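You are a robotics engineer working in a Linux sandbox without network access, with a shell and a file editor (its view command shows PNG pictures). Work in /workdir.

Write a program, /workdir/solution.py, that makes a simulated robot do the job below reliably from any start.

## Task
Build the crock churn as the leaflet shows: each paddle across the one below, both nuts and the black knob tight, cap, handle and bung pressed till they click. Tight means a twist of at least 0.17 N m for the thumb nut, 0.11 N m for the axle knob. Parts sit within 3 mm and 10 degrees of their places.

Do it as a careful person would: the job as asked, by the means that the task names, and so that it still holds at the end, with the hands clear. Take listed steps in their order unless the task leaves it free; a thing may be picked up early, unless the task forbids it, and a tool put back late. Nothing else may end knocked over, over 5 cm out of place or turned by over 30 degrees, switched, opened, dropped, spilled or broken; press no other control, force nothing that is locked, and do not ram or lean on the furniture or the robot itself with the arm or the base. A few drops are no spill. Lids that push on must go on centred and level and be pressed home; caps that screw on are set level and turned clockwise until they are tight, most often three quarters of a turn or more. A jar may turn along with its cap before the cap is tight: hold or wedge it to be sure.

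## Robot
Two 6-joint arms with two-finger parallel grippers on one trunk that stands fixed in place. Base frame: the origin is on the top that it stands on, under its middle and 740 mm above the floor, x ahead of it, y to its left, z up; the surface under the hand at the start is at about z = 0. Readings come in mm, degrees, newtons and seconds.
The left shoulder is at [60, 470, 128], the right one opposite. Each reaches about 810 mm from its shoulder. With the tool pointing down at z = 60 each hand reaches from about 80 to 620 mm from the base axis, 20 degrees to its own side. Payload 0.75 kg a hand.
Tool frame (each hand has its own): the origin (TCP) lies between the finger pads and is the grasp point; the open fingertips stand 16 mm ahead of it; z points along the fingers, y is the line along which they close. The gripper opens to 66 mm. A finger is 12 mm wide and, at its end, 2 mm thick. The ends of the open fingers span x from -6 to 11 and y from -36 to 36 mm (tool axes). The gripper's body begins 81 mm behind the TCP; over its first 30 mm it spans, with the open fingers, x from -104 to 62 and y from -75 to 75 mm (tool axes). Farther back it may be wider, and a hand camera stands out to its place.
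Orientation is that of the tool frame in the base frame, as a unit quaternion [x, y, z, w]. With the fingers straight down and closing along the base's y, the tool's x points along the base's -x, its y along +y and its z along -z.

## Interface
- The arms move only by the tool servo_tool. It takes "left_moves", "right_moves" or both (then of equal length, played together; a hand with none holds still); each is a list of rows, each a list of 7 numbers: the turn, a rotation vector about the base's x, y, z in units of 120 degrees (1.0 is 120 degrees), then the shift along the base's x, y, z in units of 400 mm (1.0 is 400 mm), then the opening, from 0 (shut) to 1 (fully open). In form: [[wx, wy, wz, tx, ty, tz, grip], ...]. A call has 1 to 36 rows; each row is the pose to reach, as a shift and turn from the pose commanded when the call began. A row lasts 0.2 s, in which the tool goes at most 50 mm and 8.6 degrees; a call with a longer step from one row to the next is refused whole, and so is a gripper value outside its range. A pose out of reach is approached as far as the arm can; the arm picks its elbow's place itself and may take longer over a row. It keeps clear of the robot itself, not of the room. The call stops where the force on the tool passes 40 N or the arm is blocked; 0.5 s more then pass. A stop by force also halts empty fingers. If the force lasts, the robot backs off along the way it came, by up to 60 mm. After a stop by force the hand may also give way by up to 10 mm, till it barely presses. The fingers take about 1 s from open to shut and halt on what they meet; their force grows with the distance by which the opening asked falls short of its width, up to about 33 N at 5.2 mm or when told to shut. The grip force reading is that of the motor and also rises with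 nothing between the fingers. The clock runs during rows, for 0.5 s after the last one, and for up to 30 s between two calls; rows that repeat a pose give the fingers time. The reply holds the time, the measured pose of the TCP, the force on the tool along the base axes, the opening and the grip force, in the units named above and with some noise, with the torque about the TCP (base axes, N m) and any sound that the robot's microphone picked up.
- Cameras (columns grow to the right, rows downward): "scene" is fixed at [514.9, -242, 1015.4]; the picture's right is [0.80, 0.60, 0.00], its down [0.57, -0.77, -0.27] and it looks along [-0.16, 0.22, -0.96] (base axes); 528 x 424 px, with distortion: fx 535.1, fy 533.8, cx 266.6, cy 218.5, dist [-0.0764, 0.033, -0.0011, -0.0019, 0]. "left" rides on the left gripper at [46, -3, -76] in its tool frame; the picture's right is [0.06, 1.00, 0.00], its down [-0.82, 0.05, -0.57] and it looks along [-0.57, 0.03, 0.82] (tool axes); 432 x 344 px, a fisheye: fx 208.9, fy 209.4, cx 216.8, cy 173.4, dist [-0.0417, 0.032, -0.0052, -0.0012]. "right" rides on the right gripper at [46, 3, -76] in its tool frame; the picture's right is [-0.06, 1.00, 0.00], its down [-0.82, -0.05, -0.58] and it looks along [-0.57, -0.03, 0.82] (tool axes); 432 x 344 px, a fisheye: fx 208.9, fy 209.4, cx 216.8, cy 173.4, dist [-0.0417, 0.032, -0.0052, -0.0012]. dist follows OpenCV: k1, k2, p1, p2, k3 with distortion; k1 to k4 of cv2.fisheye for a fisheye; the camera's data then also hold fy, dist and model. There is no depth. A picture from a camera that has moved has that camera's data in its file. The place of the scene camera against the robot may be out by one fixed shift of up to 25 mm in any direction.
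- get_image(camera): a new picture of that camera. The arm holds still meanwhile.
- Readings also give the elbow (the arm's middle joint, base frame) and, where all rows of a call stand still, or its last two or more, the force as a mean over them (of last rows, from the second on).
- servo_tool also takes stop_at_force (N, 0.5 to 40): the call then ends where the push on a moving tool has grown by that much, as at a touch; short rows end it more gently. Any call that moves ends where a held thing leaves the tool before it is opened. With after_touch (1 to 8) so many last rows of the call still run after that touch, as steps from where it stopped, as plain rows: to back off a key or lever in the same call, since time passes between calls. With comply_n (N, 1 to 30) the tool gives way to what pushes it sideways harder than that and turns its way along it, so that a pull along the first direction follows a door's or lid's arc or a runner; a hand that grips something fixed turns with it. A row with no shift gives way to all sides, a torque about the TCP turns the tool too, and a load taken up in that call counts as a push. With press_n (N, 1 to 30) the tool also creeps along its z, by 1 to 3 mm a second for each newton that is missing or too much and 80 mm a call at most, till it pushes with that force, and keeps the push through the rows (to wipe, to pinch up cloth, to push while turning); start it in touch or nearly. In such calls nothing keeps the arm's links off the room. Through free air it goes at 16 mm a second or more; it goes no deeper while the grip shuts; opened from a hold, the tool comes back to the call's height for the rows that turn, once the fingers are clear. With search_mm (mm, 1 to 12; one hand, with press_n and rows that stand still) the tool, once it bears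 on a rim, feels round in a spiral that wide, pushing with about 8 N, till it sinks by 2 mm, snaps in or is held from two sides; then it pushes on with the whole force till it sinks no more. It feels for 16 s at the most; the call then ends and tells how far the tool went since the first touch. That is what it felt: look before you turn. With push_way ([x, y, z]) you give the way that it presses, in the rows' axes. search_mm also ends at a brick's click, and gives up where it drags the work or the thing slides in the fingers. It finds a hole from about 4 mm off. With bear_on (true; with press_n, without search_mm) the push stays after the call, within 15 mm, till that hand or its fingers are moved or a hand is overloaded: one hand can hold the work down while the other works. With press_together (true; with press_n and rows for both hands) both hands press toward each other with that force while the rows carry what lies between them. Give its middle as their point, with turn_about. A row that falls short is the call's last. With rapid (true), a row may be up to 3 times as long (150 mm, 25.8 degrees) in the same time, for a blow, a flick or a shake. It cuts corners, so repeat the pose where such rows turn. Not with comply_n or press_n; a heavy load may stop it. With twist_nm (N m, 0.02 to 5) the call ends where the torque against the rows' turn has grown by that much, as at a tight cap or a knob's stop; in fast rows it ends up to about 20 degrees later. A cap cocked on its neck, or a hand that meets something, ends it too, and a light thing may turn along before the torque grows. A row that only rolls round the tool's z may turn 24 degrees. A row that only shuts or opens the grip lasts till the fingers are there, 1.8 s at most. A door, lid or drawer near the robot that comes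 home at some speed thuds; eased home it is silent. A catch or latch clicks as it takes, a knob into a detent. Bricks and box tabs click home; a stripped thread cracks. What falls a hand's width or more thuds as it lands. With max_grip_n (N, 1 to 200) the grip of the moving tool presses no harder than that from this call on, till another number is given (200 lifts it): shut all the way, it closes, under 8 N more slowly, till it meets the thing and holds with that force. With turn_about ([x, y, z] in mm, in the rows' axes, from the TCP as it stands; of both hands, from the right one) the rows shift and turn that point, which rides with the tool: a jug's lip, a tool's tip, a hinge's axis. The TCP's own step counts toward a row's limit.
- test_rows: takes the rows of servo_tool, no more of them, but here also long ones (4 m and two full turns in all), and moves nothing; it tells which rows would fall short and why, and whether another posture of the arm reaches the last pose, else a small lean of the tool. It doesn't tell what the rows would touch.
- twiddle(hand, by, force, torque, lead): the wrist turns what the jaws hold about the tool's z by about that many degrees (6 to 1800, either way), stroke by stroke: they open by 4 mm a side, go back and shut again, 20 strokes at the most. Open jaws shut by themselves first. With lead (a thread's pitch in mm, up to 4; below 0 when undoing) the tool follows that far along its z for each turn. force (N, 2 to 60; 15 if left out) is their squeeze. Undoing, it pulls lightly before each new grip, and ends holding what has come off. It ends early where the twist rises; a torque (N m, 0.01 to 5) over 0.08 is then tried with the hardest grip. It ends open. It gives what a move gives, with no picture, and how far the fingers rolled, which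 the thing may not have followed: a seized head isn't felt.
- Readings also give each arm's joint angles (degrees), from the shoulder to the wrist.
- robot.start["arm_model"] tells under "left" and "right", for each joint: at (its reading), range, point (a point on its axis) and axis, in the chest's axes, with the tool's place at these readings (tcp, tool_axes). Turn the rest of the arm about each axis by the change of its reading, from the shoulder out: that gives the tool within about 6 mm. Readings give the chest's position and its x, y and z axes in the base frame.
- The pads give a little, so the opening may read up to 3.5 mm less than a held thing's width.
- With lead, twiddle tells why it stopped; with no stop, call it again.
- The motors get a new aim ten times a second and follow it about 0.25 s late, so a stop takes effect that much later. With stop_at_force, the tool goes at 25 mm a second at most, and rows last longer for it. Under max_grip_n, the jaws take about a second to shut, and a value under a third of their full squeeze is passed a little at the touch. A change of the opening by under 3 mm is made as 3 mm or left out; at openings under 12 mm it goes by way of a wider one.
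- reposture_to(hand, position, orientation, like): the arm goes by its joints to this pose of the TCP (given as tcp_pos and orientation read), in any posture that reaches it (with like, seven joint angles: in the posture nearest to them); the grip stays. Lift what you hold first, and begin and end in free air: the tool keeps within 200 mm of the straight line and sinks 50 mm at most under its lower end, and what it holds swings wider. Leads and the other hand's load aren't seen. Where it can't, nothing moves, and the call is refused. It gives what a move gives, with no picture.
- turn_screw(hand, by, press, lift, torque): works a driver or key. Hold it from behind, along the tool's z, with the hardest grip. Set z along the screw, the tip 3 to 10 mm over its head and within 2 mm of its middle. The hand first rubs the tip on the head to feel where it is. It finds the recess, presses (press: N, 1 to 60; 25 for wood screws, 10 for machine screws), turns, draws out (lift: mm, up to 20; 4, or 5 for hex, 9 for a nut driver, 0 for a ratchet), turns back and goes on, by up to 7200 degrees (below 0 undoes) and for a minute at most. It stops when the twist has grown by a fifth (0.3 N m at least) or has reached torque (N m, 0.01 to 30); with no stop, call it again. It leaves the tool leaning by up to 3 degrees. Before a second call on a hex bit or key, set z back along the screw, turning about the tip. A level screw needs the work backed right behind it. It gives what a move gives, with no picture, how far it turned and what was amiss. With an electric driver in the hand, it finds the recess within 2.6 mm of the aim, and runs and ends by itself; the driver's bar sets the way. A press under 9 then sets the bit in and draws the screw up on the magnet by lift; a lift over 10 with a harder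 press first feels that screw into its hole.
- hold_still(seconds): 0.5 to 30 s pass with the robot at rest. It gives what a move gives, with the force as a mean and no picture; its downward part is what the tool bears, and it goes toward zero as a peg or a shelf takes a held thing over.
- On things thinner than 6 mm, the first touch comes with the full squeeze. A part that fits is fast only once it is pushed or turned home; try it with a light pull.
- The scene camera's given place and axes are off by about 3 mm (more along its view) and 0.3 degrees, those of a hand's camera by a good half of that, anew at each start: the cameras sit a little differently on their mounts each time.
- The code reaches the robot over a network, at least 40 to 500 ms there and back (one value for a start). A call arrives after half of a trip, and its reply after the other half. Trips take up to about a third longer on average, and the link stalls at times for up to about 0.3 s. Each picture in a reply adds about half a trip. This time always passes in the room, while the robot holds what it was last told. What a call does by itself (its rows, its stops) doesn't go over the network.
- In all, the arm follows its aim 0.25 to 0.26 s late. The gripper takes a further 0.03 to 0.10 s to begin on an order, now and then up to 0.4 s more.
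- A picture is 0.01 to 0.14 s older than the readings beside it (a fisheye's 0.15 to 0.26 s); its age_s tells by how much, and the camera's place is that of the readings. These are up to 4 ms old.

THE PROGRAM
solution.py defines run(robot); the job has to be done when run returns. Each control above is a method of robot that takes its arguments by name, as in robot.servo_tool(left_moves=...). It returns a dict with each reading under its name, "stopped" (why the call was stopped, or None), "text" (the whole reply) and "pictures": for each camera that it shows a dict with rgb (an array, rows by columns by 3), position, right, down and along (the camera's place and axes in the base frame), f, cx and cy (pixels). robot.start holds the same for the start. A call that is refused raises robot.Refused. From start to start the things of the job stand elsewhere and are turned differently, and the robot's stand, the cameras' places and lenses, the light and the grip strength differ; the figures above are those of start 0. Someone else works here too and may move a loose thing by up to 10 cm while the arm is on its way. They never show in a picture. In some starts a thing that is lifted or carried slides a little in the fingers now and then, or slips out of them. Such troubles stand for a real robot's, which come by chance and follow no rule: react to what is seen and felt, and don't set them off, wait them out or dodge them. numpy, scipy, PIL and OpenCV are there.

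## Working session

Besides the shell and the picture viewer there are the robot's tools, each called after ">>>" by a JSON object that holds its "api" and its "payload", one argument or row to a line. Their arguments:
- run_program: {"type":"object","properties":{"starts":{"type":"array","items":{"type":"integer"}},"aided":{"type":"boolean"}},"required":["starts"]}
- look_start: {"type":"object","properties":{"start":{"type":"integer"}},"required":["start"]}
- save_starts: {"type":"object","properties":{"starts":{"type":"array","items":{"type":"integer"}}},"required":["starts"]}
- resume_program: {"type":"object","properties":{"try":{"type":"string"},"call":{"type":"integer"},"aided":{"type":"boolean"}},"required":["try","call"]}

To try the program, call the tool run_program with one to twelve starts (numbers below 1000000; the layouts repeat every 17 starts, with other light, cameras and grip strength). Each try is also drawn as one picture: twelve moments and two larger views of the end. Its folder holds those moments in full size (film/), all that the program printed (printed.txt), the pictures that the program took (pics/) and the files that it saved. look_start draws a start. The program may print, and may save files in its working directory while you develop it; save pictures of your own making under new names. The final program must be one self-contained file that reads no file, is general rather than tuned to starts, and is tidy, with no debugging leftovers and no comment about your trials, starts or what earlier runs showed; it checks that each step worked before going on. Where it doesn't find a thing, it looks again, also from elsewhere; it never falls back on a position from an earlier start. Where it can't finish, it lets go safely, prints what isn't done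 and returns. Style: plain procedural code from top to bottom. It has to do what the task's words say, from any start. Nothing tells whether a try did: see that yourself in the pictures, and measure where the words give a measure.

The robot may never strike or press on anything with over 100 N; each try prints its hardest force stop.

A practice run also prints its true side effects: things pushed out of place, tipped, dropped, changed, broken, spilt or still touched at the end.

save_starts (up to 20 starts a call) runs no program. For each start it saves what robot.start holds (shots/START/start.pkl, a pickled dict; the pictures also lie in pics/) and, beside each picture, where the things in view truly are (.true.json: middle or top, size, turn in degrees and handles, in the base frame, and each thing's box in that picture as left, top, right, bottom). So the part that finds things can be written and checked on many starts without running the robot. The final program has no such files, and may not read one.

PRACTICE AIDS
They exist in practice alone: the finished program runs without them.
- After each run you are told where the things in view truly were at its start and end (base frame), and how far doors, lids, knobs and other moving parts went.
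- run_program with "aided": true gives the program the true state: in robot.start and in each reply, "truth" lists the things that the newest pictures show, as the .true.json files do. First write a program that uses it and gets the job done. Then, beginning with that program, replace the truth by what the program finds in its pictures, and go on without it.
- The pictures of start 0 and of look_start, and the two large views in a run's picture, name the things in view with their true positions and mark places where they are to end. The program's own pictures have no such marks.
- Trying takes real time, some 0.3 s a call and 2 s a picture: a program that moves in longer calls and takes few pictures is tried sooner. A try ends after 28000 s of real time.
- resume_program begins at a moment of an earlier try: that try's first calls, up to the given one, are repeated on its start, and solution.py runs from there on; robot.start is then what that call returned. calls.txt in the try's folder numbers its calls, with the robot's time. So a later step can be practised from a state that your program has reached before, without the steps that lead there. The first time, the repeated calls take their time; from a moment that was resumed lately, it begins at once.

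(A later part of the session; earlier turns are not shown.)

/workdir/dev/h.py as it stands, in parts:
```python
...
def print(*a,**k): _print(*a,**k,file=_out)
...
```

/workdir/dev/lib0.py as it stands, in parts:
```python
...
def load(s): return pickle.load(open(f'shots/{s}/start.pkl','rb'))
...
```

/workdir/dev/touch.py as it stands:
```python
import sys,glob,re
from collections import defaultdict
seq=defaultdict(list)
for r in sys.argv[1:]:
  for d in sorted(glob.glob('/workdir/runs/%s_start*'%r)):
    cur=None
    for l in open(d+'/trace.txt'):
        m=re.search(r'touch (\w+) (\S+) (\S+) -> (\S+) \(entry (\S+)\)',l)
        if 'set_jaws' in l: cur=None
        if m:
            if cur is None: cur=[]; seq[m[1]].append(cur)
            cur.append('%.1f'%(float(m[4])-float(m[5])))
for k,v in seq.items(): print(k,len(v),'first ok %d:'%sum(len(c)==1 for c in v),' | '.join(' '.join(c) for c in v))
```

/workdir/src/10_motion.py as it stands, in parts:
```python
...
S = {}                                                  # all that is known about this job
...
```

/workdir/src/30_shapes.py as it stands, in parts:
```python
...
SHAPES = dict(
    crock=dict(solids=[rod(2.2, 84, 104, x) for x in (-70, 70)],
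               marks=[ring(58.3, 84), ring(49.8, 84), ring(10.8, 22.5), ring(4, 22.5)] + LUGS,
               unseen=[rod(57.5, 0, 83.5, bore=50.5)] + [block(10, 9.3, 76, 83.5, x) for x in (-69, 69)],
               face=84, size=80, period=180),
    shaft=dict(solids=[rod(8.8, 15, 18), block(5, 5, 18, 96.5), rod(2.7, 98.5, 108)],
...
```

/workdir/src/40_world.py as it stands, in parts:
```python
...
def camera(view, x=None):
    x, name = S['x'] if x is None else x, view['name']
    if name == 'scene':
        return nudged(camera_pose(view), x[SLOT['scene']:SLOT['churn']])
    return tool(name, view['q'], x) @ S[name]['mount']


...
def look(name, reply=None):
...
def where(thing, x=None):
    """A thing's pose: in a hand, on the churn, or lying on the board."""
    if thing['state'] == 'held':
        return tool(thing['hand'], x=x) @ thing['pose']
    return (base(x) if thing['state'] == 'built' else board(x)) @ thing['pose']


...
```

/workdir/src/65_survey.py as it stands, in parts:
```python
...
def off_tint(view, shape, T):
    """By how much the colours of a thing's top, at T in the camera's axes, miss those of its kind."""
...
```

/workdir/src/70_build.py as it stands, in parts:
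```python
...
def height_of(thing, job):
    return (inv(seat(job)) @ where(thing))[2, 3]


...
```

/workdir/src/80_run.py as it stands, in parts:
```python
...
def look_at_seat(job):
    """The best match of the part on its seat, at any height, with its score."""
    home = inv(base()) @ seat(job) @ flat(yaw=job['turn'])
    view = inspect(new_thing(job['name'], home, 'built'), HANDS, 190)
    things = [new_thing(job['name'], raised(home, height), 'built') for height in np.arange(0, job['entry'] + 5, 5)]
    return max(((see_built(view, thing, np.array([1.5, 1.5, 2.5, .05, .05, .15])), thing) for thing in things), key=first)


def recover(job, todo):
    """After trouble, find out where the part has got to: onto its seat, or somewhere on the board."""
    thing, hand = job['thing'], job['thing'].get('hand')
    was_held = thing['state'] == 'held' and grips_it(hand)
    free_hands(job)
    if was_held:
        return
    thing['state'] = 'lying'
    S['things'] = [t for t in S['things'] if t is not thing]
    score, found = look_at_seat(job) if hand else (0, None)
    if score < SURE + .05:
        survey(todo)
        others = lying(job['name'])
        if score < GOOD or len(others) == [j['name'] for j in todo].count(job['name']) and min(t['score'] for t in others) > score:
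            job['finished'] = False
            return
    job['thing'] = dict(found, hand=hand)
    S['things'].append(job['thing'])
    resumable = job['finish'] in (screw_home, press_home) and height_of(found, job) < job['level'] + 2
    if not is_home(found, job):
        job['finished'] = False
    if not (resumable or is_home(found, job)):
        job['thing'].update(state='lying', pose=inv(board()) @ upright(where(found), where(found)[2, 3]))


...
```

```bash
cd /workdir; cat >> dev/env.py <<'E'
def checkpoints(run):
    """(state, last view) after each job"""
    import re,os
    L=pickle.load(open(f'/workdir/runs/{run}/log.pkl','rb'))
    for m in re.finditer(r'CHECKPOINT (\w+) call (\d+)',open(f'/workdir/runs/{run}/trace.txt').read()):
        n=int(m[2]); r=L[n][2]; f='/workdir/ck/%.2f_%.1f_%.1f.pkl'%(r['time_s'],r['left_tcp_pos'][0],r['right_tcp_pos'][0])
        S.clear(); S.update(pickle.load(open(f,'rb')))
        for t in S['things']: t['shape']=SHAPES[t['name']]
        for j in S['todo']: j['finish']=globals()[j['finish']]
        o=L[n+1]; yield m[1],look(o[1]['camera'],o[2])
E
cat > dev/t.py <<'E'
exec(open('/workdir/dev/env.py').read())
out={}
for run in ('027_start17','027_start18','027_start22'):
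    for name,view in checkpoints(run):
        if not S['todo']: continue
        job=S['todo'][0]; inspect=lambda *a:view
        sc,t=look_at_seat(job); T=inv(camera(view))@where(t)
        done=[x for x in S['things'] if x['name']==name and x['state']=='built'][-1]
        out.setdefault((14-len(S['todo']),job['name']),[]).append('%.2f h%.0f tint %.2f (%s tint %.2f)'%(sc,height_of(t,job),off_tint(view,t['shape'],T),name,off_tint(view,done['shape'],inv(camera(view))@where(done))))
for k,v in out.items(): print(k,*v,sep=' | ')
E
python dev/t.py
```

```text
(1, 'paddle') | 0.22 h0 tint 0.00 (shaft tint 0.00) | 0.26 h30 tint 0.00 (shaft tint 0.00) | 0.22 h10 tint 0.00 (shaft tint 0.00)
(2, 'paddle') | 0.37 h0 tint 0.00 (paddle tint 0.00) | 0.31 h0 tint 0.00 (paddle tint 0.00) | 0.31 h0 tint 0.00 (paddle tint 0.00)
(3, 'paddle') | 0.51 h-5 tint 0.00 (paddle tint 0.00) | 0.52 h-3 tint 0.00 (paddle tint 0.00) | 0.46 h-4 tint 0.00 (paddle tint 0.00)
(4, 'paddle') | 0.54 h-3 tint 0.00 (paddle tint 0.00) | 0.52 h2 tint 0.00 (paddle tint 0.00) | 0.47 h-4 tint 0.00 (paddle tint 0.00)
(5, 'plate') | 0.33 h0 tint 0.00 (paddle tint 0.00) | 0.27 h20 tint 0.00 (paddle tint 0.00) | 0.28 h20 tint 0.00 (paddle tint 0.00)
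(6, 'nut') | 0.28 h0 tint 0.40 (plate tint 0.00) | 0.26 h0 tint 0.40 (plate tint 0.00) | 0.26 h0 tint 0.40 (plate tint 0.00)
(7, 'nut') | 0.00 h-0 tint 0.40 (nut tint 0.40) | 0.20 h10 tint 0.40 (nut tint 0.40) | 0.21 h10 tint 0.40 (nut tint 0.40)
(8, 'pinion') | 0.19 h0 tint 0.06 (nut tint 0.40) | 0.25 h0 tint 0.40 (nut tint 0.40) | 0.25 h0 tint 0.00 (nut tint 0.40)
(9, 'cap') | 0.55 h5 tint 0.40 (pinion tint 0.00) | 0.51 h11 tint 0.40 (pinion tint 0.00) | 0.53 h5 tint 0.40 (pinion tint 0.32)
(10, 'wheel') | 0.17 h20 tint 0.00 (cap tint 0.00) | 0.19 h25 tint 0.00 (cap tint 0.00) | 0.15 h25 tint 0.00 (cap tint 0.00)
(11, 'knob') | 0.31 h10 tint 0.13 (wheel tint 0.00) | 0.32 h0 tint 0.40 (wheel tint 0.00) | 0.32 h0 tint 0.13 (wheel tint 0.00)
(12, 'handle') | 0.39 h0 tint 0.31 (knob tint 0.00) | 0.36 h5 tint 0.08 (knob tint 0.00) | 0.41 h15 tint 0.07 (knob tint 0.00)
(13, 'bung') | 0.42 h-3 tint 0.40 (handle tint 0.00) | 0.47 h-1 tint 0.40 (handle tint 0.00) | 0.39 h0 tint 0.09 (handle tint 0.00)
```

```bash
cd /workdir; sed -i 's/if score < SURE + .05:/if score < SURE + .15:/' src/80_run.py; sed -i 's/LEFT=9/LEFT=0/' dev/u.py; ./mk u
```

```text
(no output)
```

>>> {"api": "run_program", "payload": {
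  "starts": [200,201,202,203,204,205,206,207,208,209,210,211]
}}

```text
start 200: the program ran to its end; ended at 731 s after 282 calls; force stops 0; side effects: none; picture: runs/029_start200/film.png
truly, at the start (base frame, mm): churn crock middle [323.0, -58.0, 62.0], turned 136.0 degrees; dasher shaft middle [184.0, 7.0, 64.0], turned 136.0 degrees; churn paddle middle [602.0, -208.0, 17.0], turned 136.0 degrees; churn paddle middle [512.0, -122.0, 17.0], turned 136.0 degrees; churn paddle middle [645.0, -164.0, 17.0], turned 136.0 degrees; churn paddle middle [555.0, -77.0, 17.0], turned 136.0 degrees; gear plate middle [475.0, -246.0, 42.0], turned 136.0 degrees; brass pinion middle [268.0, 93.0, 16.0], turned 136.0 degrees; crank wheel middle [108.0, 108.0, 21.0], turned 136.0 degrees; thumb nut middle [316.0, 144.0, 16.0], turned 136.0 degrees; thumb nut middle [272.0, 187.0, 16.0], turned 136.0 degrees; shaft cap middle [223.0, 136.0, 17.0], turned 136.0 degrees; axle knob middle [226.0, 230.0, 16.0], turned 136.0 degrees; crank handle middle [183.0, 272.0, 35.0], turned 136.0 degrees; cork bung middle [156.0, 201.0, 21.0], turned 136.0 degrees; crock churn leaflet middle [170.0, -230.0, 133.0], turned 133.0 degrees
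truly, at the end (base frame, mm): churn crock middle [323.0, -58.0, 62.0], turned 136.0 degrees; dasher shaft middle [423.0, -122.0, 17.0], turned 132.0 degrees; churn paddle middle [602.0, -208.0, 17.0], turned 136.0 degrees; churn paddle middle [512.0, -122.0, 17.0], turned 136.0 degrees; churn paddle middle [645.0, -164.0, 17.0], turned 136.0 degrees; churn paddle middle [555.0, -77.0, 17.0], turned 136.0 degrees; gear plate middle [475.0, -246.0, 42.0], turned 136.0 degrees; brass pinion middle [268.0, 93.0, 16.0], turned 136.0 degrees; crank wheel middle [108.0, 108.0, 21.0], turned 136.0 degrees; thumb nut middle [316.0, 144.0, 16.0], turned 136.0 degrees; thumb nut middle [272.0, 187.0, 16.0], turned 136.0 degrees; shaft cap middle [223.0, 136.0, 17.0], turned 136.0 degrees; axle knob middle [226.0, 230.0, 16.0], turned 136.0 degrees; crank handle middle [183.0, 272.0, 35.0], turned 136.0 degrees; cork bung middle [156.0, 201.0, 21.0], turned 136.0 degrees; crock churn leaflet middle [170.0, -230.0, 133.0], turned 133.0 degrees

start 201: the program ran to its end; ended at 1622 s after 1028 calls; force stops 0; side effects: none; picture: runs/029_start201/film.png
truly, at the start (base frame, mm): churn crock middle [322.0, -60.0, 62.0], turned 135.0 degrees; dasher shaft middle [184.0, 7.0, 64.0], turned 135.0 degrees; churn paddle middle [598.0, -216.0, 17.0], turned 135.0 degrees; churn paddle middle [509.0, -127.0, 17.0], turned 135.0 degrees; churn paddle middle [641.0, -172.0, 17.0], turned 135.0 degrees; churn paddle middle [553.0, -83.0, 17.0], turned 135.0 degrees; gear plate middle [470.0, -251.0, 42.0], turned 135.0 degrees; brass pinion middle [269.0, 92.0, 16.0], turned 135.0 degrees; crank wheel middle [110.0, 110.0, 21.0], turned 135.0 degrees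; thumb nut middle [318.0, 141.0, 16.0], turned 135.0 degrees; thumb nut middle [274.0, 185.0, 16.0], turned 135.0 degrees; shaft cap middle [225.0, 136.0, 17.0], turned 135.0 degrees; axle knob middle [230.0, 230.0, 16.0], turned 135.0 degrees; crank handle middle [187.0, 272.0, 35.0], turned 135.0 degrees; cork bung middle [159.0, 202.0, 21.0], turned 135.0 degrees; crock churn leaflet middle [163.0, -219.0, 133.0], turned 135.0 degrees
truly, at the end (base frame, mm): churn crock middle [323.0, -64.0, 62.0], turned 130.0 degrees; gear plate middle [322.0, -64.0, 115.0], turned 130.0 degrees; brass pinion middle [323.0, -63.0, 111.0], turned 130.0 degrees; crank wheel middle [287.0, -93.0, 116.0], turned 131.0 degrees; thumb nut middle [368.0, -117.0, 111.0], turned 54.0 degrees; thumb nut middle [278.0, -10.0, 111.0], turned 131.0 degrees; shaft cap middle [323.0, -63.0, 125.0], turned 101.0 degrees; axle knob middle [287.0, -93.0, 134.0], turned 88.0 degrees; crank handle middle [269.0, -108.0, 138.0], turned 86.0 degrees; cork bung middle [350.0, -40.0, 119.0], turned 114.0 degrees; crock churn leaflet middle [163.0, -219.0, 133.0], turned 135.0 degrees

start 202: the program ran to its end; ended at 1720 s after 1054 calls; force stops 0; side effects: none; picture: runs/029_start202/film.png
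truly, at the start (base frame, mm): churn crock middle [322.0, -60.0, 62.0], turned 135.0 degrees; dasher shaft middle [184.0, 7.0, 64.0], turned 135.0 degrees; churn paddle middle [598.0, -216.0, 17.0], turned 135.0 degrees; churn paddle middle [509.0, -127.0, 17.0], turned 135.0 degrees; churn paddle middle [641.0, -172.0, 17.0], turned 135.0 degrees; churn paddle middle [553.0, -83.0, 17.0], turned 135.0 degrees; gear plate middle [470.0, -251.0, 42.0], turned 135.0 degrees; brass pinion middle [269.0, 92.0, 16.0], turned 135.0 degrees; crank wheel middle [110.0, 110.0, 21.0], turned 135.0 degrees; thumb nut middle [318.0, 141.0, 16.0], turned 135.0 degrees; thumb nut middle [274.0, 185.0, 16.0], turned 135.0 degrees; shaft cap middle [225.0, 136.0, 17.0], turned 135.0 degrees; axle knob middle [230.0, 230.0, 16.0], turned 135.0 degrees; crank handle middle [187.0, 272.0, 35.0], turned 135.0 degrees; cork bung middle [159.0, 202.0, 21.0], turned 135.0 degrees; crock churn leaflet middle [163.0, -219.0, 133.0], turned 135.0 degrees
truly, at the end (base frame, mm): churn crock middle [322.0, -69.0, 62.0], turned 129.0 degrees; gear plate middle [321.0, -69.0, 115.0], turned 129.0 degrees; brass pinion middle [321.0, -67.0, 111.0], turned -47.0 degrees; crank wheel middle [286.0, -98.0, 116.0], turned 129.0 degrees; thumb nut middle [366.0, -124.0, 111.0], turned 92.0 degrees; thumb nut middle [278.0, -14.0, 111.0], turned 100.0 degrees; shaft cap middle [321.0, -68.0, 125.0], turned 59.0 degrees; axle knob middle [286.0, -98.0, 134.0], turned -8.0 degrees; crank handle middle [268.0, -112.0, 138.0], turned 83.0 degrees; cork bung middle [350.0, -46.0, 119.0], turned 8.0 degrees; crock churn leaflet middle [163.0, -219.0, 133.0], turned 135.0 degrees

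start 203: the program ran to its end; ended at 1987 s after 1042 calls; force stops 0; side effects: none; picture: runs/029_start203/film.png
truly, at the start (base frame, mm): churn crock middle [322.0, -60.0, 62.0], turned 135.0 degrees; dasher shaft middle [184.0, 7.0, 64.0], turned 135.0 degrees; churn paddle middle [598.0, -216.0, 17.0], turned 135.0 degrees; churn paddle middle [509.0, -127.0, 17.0], turned 135.0 degrees; churn paddle middle [641.0, -172.0, 17.0], turned 135.0 degrees; churn paddle middle [553.0, -83.0, 17.0], turned 135.0 degrees; gear plate middle [470.0, -251.0, 42.0], turned 135.0 degrees; brass pinion middle [269.0, 92.0, 16.0], turned 135.0 degrees; crank wheel middle [110.0, 110.0, 21.0], turned 135.0 degrees; thumb nut middle [318.0, 141.0, 16.0], turned 135.0 degrees; thumb nut middle [274.0, 185.0, 16.0], turned 135.0 degrees; shaft cap middle [225.0, 136.0, 17.0], turned 135.0 degrees; axle knob middle [230.0, 230.0, 16.0], turned 135.0 degrees; crank handle middle [187.0, 272.0, 35.0], turned 135.0 degrees; cork bung middle [159.0, 202.0, 21.0], turned 135.0 degrees; crock churn leaflet middle [169.0, -236.0, 133.0], turned 135.0 degrees
truly, at the end (base frame, mm): churn crock middle [323.0, -62.0, 62.0], turned 132.0 degrees; gear plate middle [322.0, -62.0, 115.0], turned 133.0 degrees; brass pinion middle [324.0, -61.0, 111.0], turned 52.0 degrees; crank wheel middle [289.0, -92.0, 116.0], turned 125.0 degrees; thumb nut middle [370.0, -113.0, 111.0], turned 56.0 degrees; thumb nut middle [276.0, -10.0, 111.0], turned 134.0 degrees; shaft cap middle [323.0, -61.0, 125.0], turned 74.0 degrees; axle knob middle [289.0, -93.0, 134.0], turned 113.0 degrees; crank handle middle [270.0, -106.0, 138.0], turned 63.0 degrees; cork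 bung middle [349.0, -36.0, 119.0], turned 119.0 degrees; crock churn leaflet middle [169.0, -236.0, 133.0], turned 135.0 degrees

start 204: the program ran to its end; ended at 1657 s after 837 calls; force stops 0; side effects: none; picture: runs/029_start204/film.png
truly, at the start (base frame, mm): churn crock middle [290.0, 31.0, 62.0], turned 46.0 degrees; dasher shaft middle [355.0, 170.0, 64.0], turned 46.0 degrees; churn paddle middle [139.0, -247.0, 17.0], turned 46.0 degrees; churn paddle middle [226.0, -158.0, 17.0], turned 46.0 degrees; churn paddle middle [183.0, -290.0, 17.0], turned 46.0 degrees; churn paddle middle [270.0, -201.0, 17.0], turned 46.0 degrees; gear plate middle [101.0, -121.0, 42.0], turned 46.0 degrees; brass pinion middle [441.0, 86.0, 16.0], turned 46.0 degrees; crank wheel middle [456.0, 246.0, 21.0], turned 46.0 degrees; thumb nut middle [491.0, 38.0, 16.0], turned 46.0 degrees; thumb nut middle [535.0, 82.0, 16.0], turned 46.0 degrees; shaft cap middle [484.0, 131.0, 17.0], turned 46.0 degrees; axle knob middle [578.0, 127.0, 16.0], turned 46.0 degrees; crank handle middle [620.0, 171.0, 35.0], turned 46.0 degrees; cork bung middle [549.0, 198.0, 21.0], turned 46.0 degrees; crock churn leaflet middle [169.0, 226.0, 133.0], turned 45.0 degrees
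truly, at the end (base frame, mm): churn crock middle [289.0, 30.0, 62.0], turned 48.0 degrees; gear plate middle [288.0, 30.0, 115.0], turned 49.0 degrees; brass pinion middle [288.0, 31.0, 111.0], turned 53.0 degrees; crank wheel middle [254.0, 60.0, 116.0], turned 49.0 degrees; thumb nut middle [242.0, -23.0, 111.0], turned 8.0 degrees; thumb nut middle [335.0, 82.0, 111.0], turned 25.0 degrees; shaft cap middle [288.0, 30.0, 125.0], turned 37.0 degrees; axle knob middle [254.0, 60.0, 134.0], turned 8.0 degrees; crank handle middle [237.0, 75.0, 138.0], turned 33.0 degrees; cork bung middle [316.0, 5.0, 119.0], turned 20.0 degrees; crock churn leaflet middle [169.0, 226.0, 133.0], turned 45.0 degrees

start 205: the program ran to its end; ended at 1673 s after 992 calls; force stops 0; side effects: none; picture: runs/029_start205/film.png
truly, at the start (base frame, mm): churn crock middle [322.0, -60.0, 62.0], turned 135.0 degrees; dasher shaft middle [184.0, 7.0, 64.0], turned 135.0 degrees; churn paddle middle [598.0, -216.0, 17.0], turned 135.0 degrees; churn paddle middle [509.0, -127.0, 17.0], turned 135.0 degrees; churn paddle middle [641.0, -172.0, 17.0], turned 135.0 degrees; churn paddle middle [553.0, -83.0, 17.0], turned 135.0 degrees; gear plate middle [470.0, -251.0, 42.0], turned 135.0 degrees; brass pinion middle [269.0, 92.0, 16.0], turned 135.0 degrees; crank wheel middle [110.0, 110.0, 21.0], turned 135.0 degrees; thumb nut middle [318.0, 141.0, 16.0], turned 135.0 degrees; thumb nut middle [274.0, 185.0, 16.0], turned 135.0 degrees; shaft cap middle [225.0, 136.0, 17.0], turned 135.0 degrees; axle knob middle [230.0, 230.0, 16.0], turned 135.0 degrees; crank handle middle [187.0, 272.0, 35.0], turned 135.0 degrees; cork bung middle [159.0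, 202.0, 21.0], turned 135.0 degrees; crock churn leaflet middle [162.0, -227.0, 133.0], turned 136.0 degrees
truly, at the end (base frame, mm): churn crock middle [321.0, -65.0, 62.0], turned 132.0 degrees; gear plate middle [321.0, -65.0, 115.0], turned 132.0 degrees; brass pinion middle [321.0, -65.0, 111.0], turned 135.0 degrees; crank wheel middle [287.0, -95.0, 116.0], turned 132.0 degrees; thumb nut middle [368.0, -117.0, 111.0], turned 56.0 degrees; thumb nut middle [275.0, -13.0, 111.0], turned 113.0 degrees; shaft cap middle [321.0, -65.0, 125.0], turned 104.0 degrees; axle knob middle [287.0, -96.0, 134.0], turned 106.0 degrees; crank handle middle [270.0, -111.0, 138.0], turned 87.0 degrees; cork bung middle [347.0, -40.0, 120.0], turned 117.0 degrees; crock churn leaflet middle [162.0, -227.0, 133.0], turned 136.0 degrees

start 206: the program ran to its end; ended at 1751 s after 1117 calls; force stops 0; side effects: none; picture: runs/029_start206/film.png
truly, at the start (base frame, mm): churn crock middle [319.0, -62.0, 62.0], turned 134.0 degrees; dasher shaft middle [182.0, 7.0, 64.0], turned 134.0 degrees; churn paddle middle [593.0, -221.0, 17.0], turned 134.0 degrees; churn paddle middle [506.0, -132.0, 17.0], turned 134.0 degrees; churn paddle middle [637.0, -178.0, 17.0], turned 134.0 degrees; churn paddle middle [550.0, -88.0, 17.0], turned 134.0 degrees; gear plate middle [465.0, -255.0, 42.0], turned 134.0 degrees; brass pinion middle [268.0, 91.0, 16.0], turned 134.0 degrees; crank wheel middle [110.0, 111.0, 21.0], turned 134.0 degrees; thumb nut middle [319.0, 140.0, 16.0], turned 134.0 degrees; thumb nut middle [275.0, 184.0, 16.0], turned 134.0 degrees; shaft cap middle [225.0, 135.0, 17.0], turned 134.0 degrees; axle knob middle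 [232.0, 229.0, 16.0], turned 134.0 degrees; crank handle middle [190.0, 272.0, 35.0], turned 134.0 degrees; cork bung middle [160.0, 202.0, 21.0], turned 134.0 degrees; crock churn leaflet middle [172.0, -234.0, 133.0], turned 135.0 degrees
truly, at the end (base frame, mm): churn crock middle [318.0, -66.0, 62.0], turned 128.0 degrees; gear plate middle [316.0, -66.0, 115.0], turned 128.0 degrees; brass pinion middle [318.0, -68.0, 111.0], turned 133.0 degrees; crank wheel middle [281.0, -93.0, 116.0], turned 119.0 degrees; thumb nut middle [361.0, -121.0, 111.0], turned 47.0 degrees; thumb nut middle [275.0, -11.0, 111.0], turned 103.0 degrees; shaft cap middle [318.0, -68.0, 125.0], turned 102.0 degrees; axle knob middle [280.0, -94.0, 134.0], turned 85.0 degrees; crank handle middle [260.0, -105.0, 138.0], turned 75.0 degrees; cork bung middle [345.0, -44.0, 120.0], turned 113.0 degrees; crock churn leaflet middle [172.0, -234.0, 133.0], turned 135.0 degrees

start 207: the program ran to its end; ended at 674 s after 296 calls; force stops 0; side effects: cc nut0 is still touched; picture: runs/029_start207/film.png
truly, at the start (base frame, mm): churn crock middle [314.0, -57.0, 62.0], turned 134.0 degrees; dasher shaft middle [177.0, 12.0, 64.0], turned 134.0 degrees; churn paddle middle [589.0, -215.0, 17.0], turned 134.0 degrees; churn paddle middle [501.0, -126.0, 17.0], turned 134.0 degrees; churn paddle middle [633.0, -172.0, 17.0], turned 134.0 degrees; churn paddle middle [545.0, -82.0, 17.0], turned 134.0 degrees; gear plate middle [461.0, -249.0, 42.0], turned 134.0 degrees; brass pinion middle [263.0, 96.0, 16.0], turned 134.0 degrees; crank wheel middle [104.0, 115.0, 21.0], turned 134.0 degrees; thumb nut middle [313.0, 145.0, 16.0], turned 134.0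 degrees; thumb nut middle [269.0, 189.0, 16.0], turned 134.0 degrees; shaft cap middle [219.0, 140.0, 17.0], turned 134.0 degrees; axle knob middle [225.0, 234.0, 16.0], turned 134.0 degrees; crank handle middle [183.0, 277.0, 35.0], turned 134.0 degrees; cork bung middle [154.0, 206.0, 21.0], turned 134.0 degrees; crock churn leaflet middle [163.0, -219.0, 133.0], turned 135.0 degrees
truly, at the end (base frame, mm): churn crock middle [315.0, -57.0, 62.0], turned 134.0 degrees; dasher shaft middle [314.0, -56.0, 72.0], turned 136.0 degrees; gear plate middle [315.0, -57.0, 115.0], turned 135.0 degrees; brass pinion middle [263.0, 96.0, 16.0], turned 134.0 degrees; crank wheel middle [104.0, 115.0, 21.0], turned 134.0 degrees; thumb nut middle [138.0, 39.0, 86.0], turned 23.0 degrees; thumb nut middle [269.0, 189.0, 16.0], turned 134.0 degrees; shaft cap middle [219.0, 140.0, 17.0], turned 134.0 degrees; axle knob middle [225.0, 234.0, 16.0], turned 134.0 degrees; crank handle middle [183.0, 277.0, 35.0], turned 134.0 degrees; cork bung middle [154.0, 207.0, 21.0], turned 134.0 degrees; crock churn board middle [343.0, -29.0, 13.0], turned 134.0 degrees; crock churn leaflet middle [156.0, -224.0, 133.0], turned 136.0 degrees

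start 208: the program ran to its end; ended at 1505 s after 729 calls; force stops 0; side effects: none; picture: runs/029_start208/film.png
truly, at the start (base frame, mm): churn crock middle [322.0, -60.0, 62.0], turned 135.0 degrees; dasher shaft middle [184.0, 7.0, 64.0], turned 135.0 degrees; churn paddle middle [598.0, -216.0, 17.0], turned 135.0 degrees; churn paddle middle [509.0, -127.0, 17.0], turned 135.0 degrees; churn paddle middle [641.0, -172.0, 17.0], turned 135.0 degrees; churn paddle middle [553.0, -83.0, 17.0], turned 135.0 degrees; gear plate middle [470.0, -251.0, 42.0], turned 135.0 degrees; brass pinion middle [269.0, 92.0, 16.0], turned 135.0 degrees; crank wheel middle [110.0, 110.0, 21.0], turned 135.0 degrees; thumb nut middle [318.0, 141.0, 16.0], turned 135.0 degrees; thumb nut middle [274.0, 185.0, 16.0], turned 135.0 degrees; shaft cap middle [225.0, 136.0, 17.0], turned 135.0 degrees; axle knob middle [230.0, 230.0, 16.0], turned 135.0 degrees; crank handle middle [187.0, 272.0, 35.0], turned 135.0 degrees; cork bung middle [159.0, 202.0, 21.0], turned 135.0 degrees; crock churn leaflet middle [169.0, -238.0, 133.0], turned 131.0 degrees
truly, at the end (base frame, mm): churn crock middle [324.0, -63.0, 62.0], turned 135.0 degrees; dasher shaft middle [324.0, -63.0, 72.0], turned 136.0 degrees; gear plate middle [323.0, -63.0, 115.0], turned 135.0 degrees; brass pinion middle [269.0, 92.0, 16.0], turned 135.0 degrees; crank wheel middle [110.0, 110.0, 21.0], turned 135.0 degrees; thumb nut middle [373.0, -113.0, 111.0], turned 55.0 degrees; thumb nut middle [265.0, -15.0, 117.0], turned 82.0 degrees; shaft cap middle [225.0, 136.0, 17.0], turned 135.0 degrees; axle knob middle [230.0, 230.0, 16.0], turned 135.0 degrees; crank handle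 middle [187.0, 272.0, 35.0], turned 135.0 degrees; cork bung middle [159.0, 202.0, 21.0], turned 135.0 degrees; crock churn leaflet middle [169.0, -238.0, 133.0], turned 131.0 degrees

start 209: the program ran to its end; ended at 1671 s after 1066 calls; force stops 0; side effects: none; picture: runs/029_start209/film.png
truly, at the start (base frame, mm): churn crock middle [322.0, -60.0, 62.0], turned 135.0 degrees; dasher shaft middle [184.0, 7.0, 64.0], turned 135.0 degrees; churn paddle middle [598.0, -216.0, 17.0], turned 135.0 degrees; churn paddle middle [509.0, -127.0, 17.0], turned 135.0 degrees; churn paddle middle [641.0, -172.0, 17.0], turned 135.0 degrees; churn paddle middle [553.0, -83.0, 17.0], turned 135.0 degrees; gear plate middle [470.0, -251.0, 42.0], turned 135.0 degrees; brass pinion middle [269.0, 92.0, 16.0], turned 135.0 degrees; crank wheel middle [110.0, 110.0, 21.0], turned 135.0 degrees; thumb nut middle [318.0, 141.0, 16.0], turned 135.0 degrees; thumb nut middle [274.0, 185.0, 16.0], turned 135.0 degrees; shaft cap middle [225.0, 136.0, 17.0], turned 135.0 degrees; axle knob middle [230.0, 230.0, 16.0], turned 135.0 degrees; crank handle middle [187.0, 272.0, 35.0], turned 135.0 degrees; cork bung middle [159.0, 202.0, 21.0], turned 135.0 degrees; crock churn leaflet middle [163.0, -219.0, 133.0], turned 135.0 degrees
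truly, at the end (base frame, mm): churn crock middle [321.0, -64.0, 62.0], turned 136.0 degrees; gear plate middle [319.0, -64.0, 115.0], turned 136.0 degrees; brass pinion middle [321.0, -64.0, 111.0], turned -43.0 degrees; crank wheel middle [288.0, -96.0, 116.0], turned 135.0 degrees; thumb nut middle [371.0, -113.0, 111.0], turned 107.0 degrees; thumb nut middle [270.0, -16.0, 111.0], turned 116.0 degrees; shaft cap middle [321.0, -64.0, 125.0], turned 106.0 degrees; axle knob middle [288.0, -97.0, 134.0], turned 115.0 degrees; crank handle middle [271.0, -113.0, 138.0], turned 89.0 degrees; cork bung middle [345.0, -38.0, 119.0], turned 120.0 degrees; crock churn leaflet middle [163.0, -219.0, 133.0], turned 135.0 degrees

start 210: the program ran to its end; ended at 1844 s after 1074 calls; force stops 1, the hardest at 40 N; side effects: none; picture: runs/029_start210/film.png
truly, at the start (base frame, mm): churn crock middle [322.0, -60.0, 62.0], turned 135.0 degrees; dasher shaft middle [184.0, 7.0, 64.0], turned 135.0 degrees; churn paddle middle [598.0, -216.0, 17.0], turned 135.0 degrees; churn paddle middle [509.0, -127.0, 17.0], turned 135.0 degrees; churn paddle middle [641.0, -172.0, 17.0], turned 135.0 degrees; churn paddle middle [553.0, -83.0, 17.0], turned 135.0 degrees; gear plate middle [470.0, -251.0, 42.0], turned 135.0 degrees; brass pinion middle [269.0, 92.0, 16.0], turned 135.0 degrees; crank wheel middle [110.0, 110.0, 21.0], turned 135.0 degrees; thumb nut middle [318.0, 141.0, 16.0], turned 135.0 degrees; thumb nut middle [274.0, 185.0, 16.0], turned 135.0 degrees; shaft cap middle [225.0, 136.0, 17.0], turned 135.0 degrees; axle knob middle [230.0, 230.0, 16.0], turned 135.0 degrees; crank handle middle [187.0, 272.0, 35.0],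 turned 135.0 degrees; cork bung middle [159.0, 202.0, 21.0], turned 135.0 degrees; crock churn leaflet middle [160.0, -228.0, 133.0], turned 133.0 degrees
truly, at the end (base frame, mm): churn crock middle [322.0, -64.0, 62.0], turned 136.0 degrees; gear plate middle [321.0, -64.0, 115.0], turned 136.0 degrees; brass pinion middle [321.0, -65.0, 111.0], turned 137.0 degrees; crank wheel middle [289.0, -97.0, 116.0], turned 136.0 degrees; thumb nut middle [372.0, -113.0, 111.0], turned 150.0 degrees; thumb nut middle [272.0, -16.0, 111.0], turned -77.0 degrees; shaft cap middle [321.0, -65.0, 125.0], turned 106.0 degrees; axle knob middle [289.0, -97.0, 134.0], turned 112.0 degrees; crank handle middle [273.0, -114.0, 138.0], turned 94.0 degrees; cork bung middle [346.0, -38.0, 119.0], turned 119.0 degrees; crock churn leaflet middle [160.0, -228.0, 133.0], turned 133.0 degrees

start 211: the program ran to its end; ended at 1764 s after 1079 calls; force stops 0; side effects: none; picture: runs/029_start211/film.png
truly, at the start (base frame, mm): churn crock middle [320.0, -62.0, 62.0], turned 135.0 degrees; dasher shaft middle [181.0, 4.0, 64.0], turned 135.0 degrees; churn paddle middle [597.0, -215.0, 17.0], turned 135.0 degrees; churn paddle middle [508.0, -128.0, 17.0], turned 135.0 degrees; churn paddle middle [640.0, -171.0, 17.0], turned 135.0 degrees; churn paddle middle [551.0, -83.0, 17.0], turned 135.0 degrees; gear plate middle [470.0, -252.0, 42.0], turned 135.0 degrees; brass pinion middle [265.0, 90.0, 16.0], turned 135.0 degrees; crank wheel middle [106.0, 106.0, 21.0], turned 135.0 degrees; thumb nut middle [314.0, 140.0, 16.0], turned 135.0 degrees; thumb nut middle [270.0, 183.0, 16.0], turned 135.0 degrees; shaft cap middle [221.0, 133.0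, 17.0], turned 135.0 degrees; axle knob middle [225.0, 227.0, 16.0], turned 135.0 degrees; crank handle middle [183.0, 269.0, 35.0], turned 135.0 degrees; cork bung middle [155.0, 198.0, 21.0], turned 135.0 degrees; crock churn leaflet middle [163.0, -219.0, 133.0], turned 135.0 degrees
truly, at the end (base frame, mm): churn crock middle [318.0, -67.0, 62.0], turned 130.0 degrees; gear plate middle [318.0, -67.0, 115.0], turned 131.0 degrees; brass pinion middle [319.0, -66.0, 111.0], turned -46.0 degrees; crank wheel middle [283.0, -96.0, 116.0], turned 124.0 degrees; thumb nut middle [363.0, -121.0, 111.0], turned 50.0 degrees; thumb nut middle [273.0, -14.0, 111.0], turned 135.0 degrees; shaft cap middle [319.0, -66.0, 125.0], turned 87.0 degrees; axle knob middle [283.0, -97.0, 134.0], turned 29.0 degrees; crank handle middle [263.0, -109.0, 138.0], turned 78.0 degrees; cork bung middle [345.0, -43.0, 118.0], turned 103.0 degrees; crock churn leaflet middle [163.0, -219.0, 133.0], turned 135.0 degrees
```

```bash
cd /workdir; for d in runs/029_*; do echo "$d $(grep -h 'churn is built\|Not done' $d/trace.txt)"; grep -h "TROUBLE\|Stopped\|Passing" $d/trace.txt | cut -c9-170; done; python dev/touch.py 029
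```

```text
runs/029_start200 Not done: shaft, paddle, paddle, paddle, paddle, plate, nut, nut, pinion, cap, wheel, knob, handle, bung.
the shaft does not go on @ 178.1 #85 put_in/engage []
the shaft is not where it was @ 196.7 #96 put_in/fetch/take_up/find_again []
the shaft is not where it was @ 337.0 #146 put_in/fetch/take_up/find_again []
the shaft cannot be found @ 435.7 #190 put_in []
the shaft cannot be found @ 564.9 #234 put_in []
the shaft cannot be found @ 694.3 #278 put_in []
runs/029_start201 The churn is built.
runs/029_start202 The churn is built.
the shaft slipped out of the fingers @ 120.8 #47 put_in/fetch/take_up/go/follow/send/send ['stopped in row 8 (right hand): the held thing left the tool; the comma
the churn is not where it was @ 816.4 #464 put_in/engage/sight/see_churn []
runs/029_start203 The churn is built.
the paddle is not where it was @ 171.1 #66 put_in/fetch/take_up/find_again []
the paddle sits askew in the fingers @ 434.3 #180 put_in/engage/sight/make_sure_it_fits []
runs/029_start204 The churn is built.
the knob is not on its thread @ 1229.8 #612 put_in/screw_home/straddle []
the knob is not on its thread @ 1319.0 #658 put_in/screw_home/straddle []
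the knob is not on its thread @ 1363.3 #680 put_in/screw_home/straddle []
the knob is not on its thread @ 1434.2 #727 put_in/screw_home/straddle []
runs/029_start205 The churn is built.
the pinion is not where it was @ 887.8 #497 put_in/fetch/take_up/find_again []
runs/029_start206 The churn is built.
runs/029_start207 Not done: nut, nut, pinion, cap, wheel, knob, handle, bung.
the paddle is not where it was @ 455.1 #199 put_in/fetch/take_up/find_again []
the left arm was stopped on its way @ 655.4 #282 put_in/fetch/set_down/travel ["left hand out of reach, approached as far as the arm can: row 2 (row 2: the arm wo
the left arm was stopped on its way @ 659.8 #285 recover/free_hands/set_down/travel/travel ["left hand out of reach, approached as far as the arm can: row 1 (row 
the left arm was stopped on its way @ 662.4 #287 recover/free_hands/set_down/travel/travel ["left hand out of reach, approached as far as the arm can: row 1 (row 
the left arm was stopped on its way @ 665.0 #289 recover/free_hands/set_down/travel/travel ["left hand out of reach, approached as far as the arm can: row 1 (row 
the left arm was stopped on its way @ 667.6 #291 recover/free_hands/set_down/travel/travel ["left hand out of reach, approached as far as the arm can: row 1 (row 
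the left arm was stopped on its way @ 670.1 #293 recover/free_hands/set_down/travel/travel ["left hand out of reach, approached as far as the arm can: row 1 (row 
 the left arm was stopped on its way.
runs/029_start208 Not done: nut, pinion, cap, wheel, knob, handle, bung.
the nut is not where it was @ 482.7 #231 put_in/fetch/take_up/find_again []
the nut is not where it was @ 549.3 #260 put_in/fetch/take_up/find_again []
the churn is not where it was @ 905.0 #479 put_in/screw_home/straddle/see_churn []
the nut cannot be found @ 1013.8 #529 put_in []
the nut cannot be found @ 1123.3 #578 put_in []
the nut cannot be found @ 1237.4 #627 put_in []
the nut cannot be found @ 1360.4 #676 put_in []
the nut cannot be found @ 1477.2 #725 put_in []
runs/029_start209 The churn is built.
the nut is not where it was @ 450.8 #234 put_in/fetch/take_up/find_again []
runs/029_start210 The churn is built.
the nut is not where it was @ 508.3 #240 put_in/fetch/take_up/find_again []
runs/029_start211 The churn is built.
the pinion slipped out of the fingers @ 992.8 #598 put_in/engage/travel/follow/send/send ['heard: thud', 'stopped in row 13 (right hand): the held thing left the 
shaft 12 first ok 6: 2.8 3.0 3.2 2.9 2.9 3.0 3.0 3.3 3.0 | 0.4 -0.4 -0.2 -0.5 -0.8 -5.3 | -3.5 | -6.8 | 1.3 -4.7 | -0.8 -1.1 -5.8 | -7.6 | -5.8 | -7.4 | -6.2 | 1.4 1.8 2.4 -8.0 | -1.1 -4.7
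paddle 45 first ok 41: -4.1 | 8.1 7.5 -8.0 | -9.2 | -7.6 | -11.4 | -6.2 | -7.8 | -8.4 | -6.4 | 1.6 1.6 3.1 1.1 | -6.7 | 1.3 -7.4 | -6.8 | -7.9 | -7.0 | -5.6 | -6.3 | -8.1 | -6.7 | -7.7 | -5.7 | -8.0 | -7.7 | -8.2 | -6.2 | -8.1 | -8.6 | -9.1 | -6.2 | -8.7 | -5.2 | -7.6 | -10.2 | -8.1 | -8.9 | -9.3 | 6.6 -8.3 | -5.8 | -6.7 | -3.9 | -6.3 | -5.7 | -10.2 | -8.1 | -6.8
plate 11 first ok 11: -4.9 | -4.8 | -6.0 | -8.0 | -6.1 | -5.1 | -3.5 | -4.5 | -6.3 | -4.4 | -7.6
nut 20 first ok 18: -3.3 | -3.7 | -3.3 | -0.7 -0.8 -0.6 -0.8 -1.0 -0.1 -3.3 | -2.8 | -4.1 | -3.4 | -2.5 | -2.8 | -3.4 | -2.9 | -3.5 | -3.3 | -3.7 | -3.1 | -2.7 | -3.1 | -3.4 | -2.8 | 0.1 0.5 2.1 1.5 0.4 0.8 0.8 0.4 -2.6
pinion 9 first ok 8: -9.0 | -8.3 | -2.3 -1.5 -2.0 -7.3 | -4.8 | -8.9 | -5.6 | -10.0 | -10.0 | -7.4
cap 9 first ok 5: -6.9 | -6.4 | -6.4 | -1.7 -7.9 | -1.3 -1.6 -7.2 | -0.4 -0.4 -6.4 | -7.3 | -6.8 | -0.4 -4.3
wheel 9 first ok 8: -6.0 | -9.5 | -7.0 | -6.8 | -5.6 | -8.1 | 0.0 -8.1 | -5.1 | -6.6
knob 9 first ok 8: -1.2 -2.7 | -1.4 | -2.0 | -2.5 | -2.3 | -1.5 | -2.2 | -2.4 | -1.5
handle 9 first ok 5: -5.6 | 7.8 -7.6 | 0.4 -8.1 | -0.9 -6.8 | -7.6 | 1.0 2.0 -7.0 | -6.8 | -7.1 | -6.1
bung 9 first ok 9: -1.4 | -1.7 | -1.9 | -0.3 | -2.0 | -2.0 | -1.9 | -1.7 | -1.4
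```

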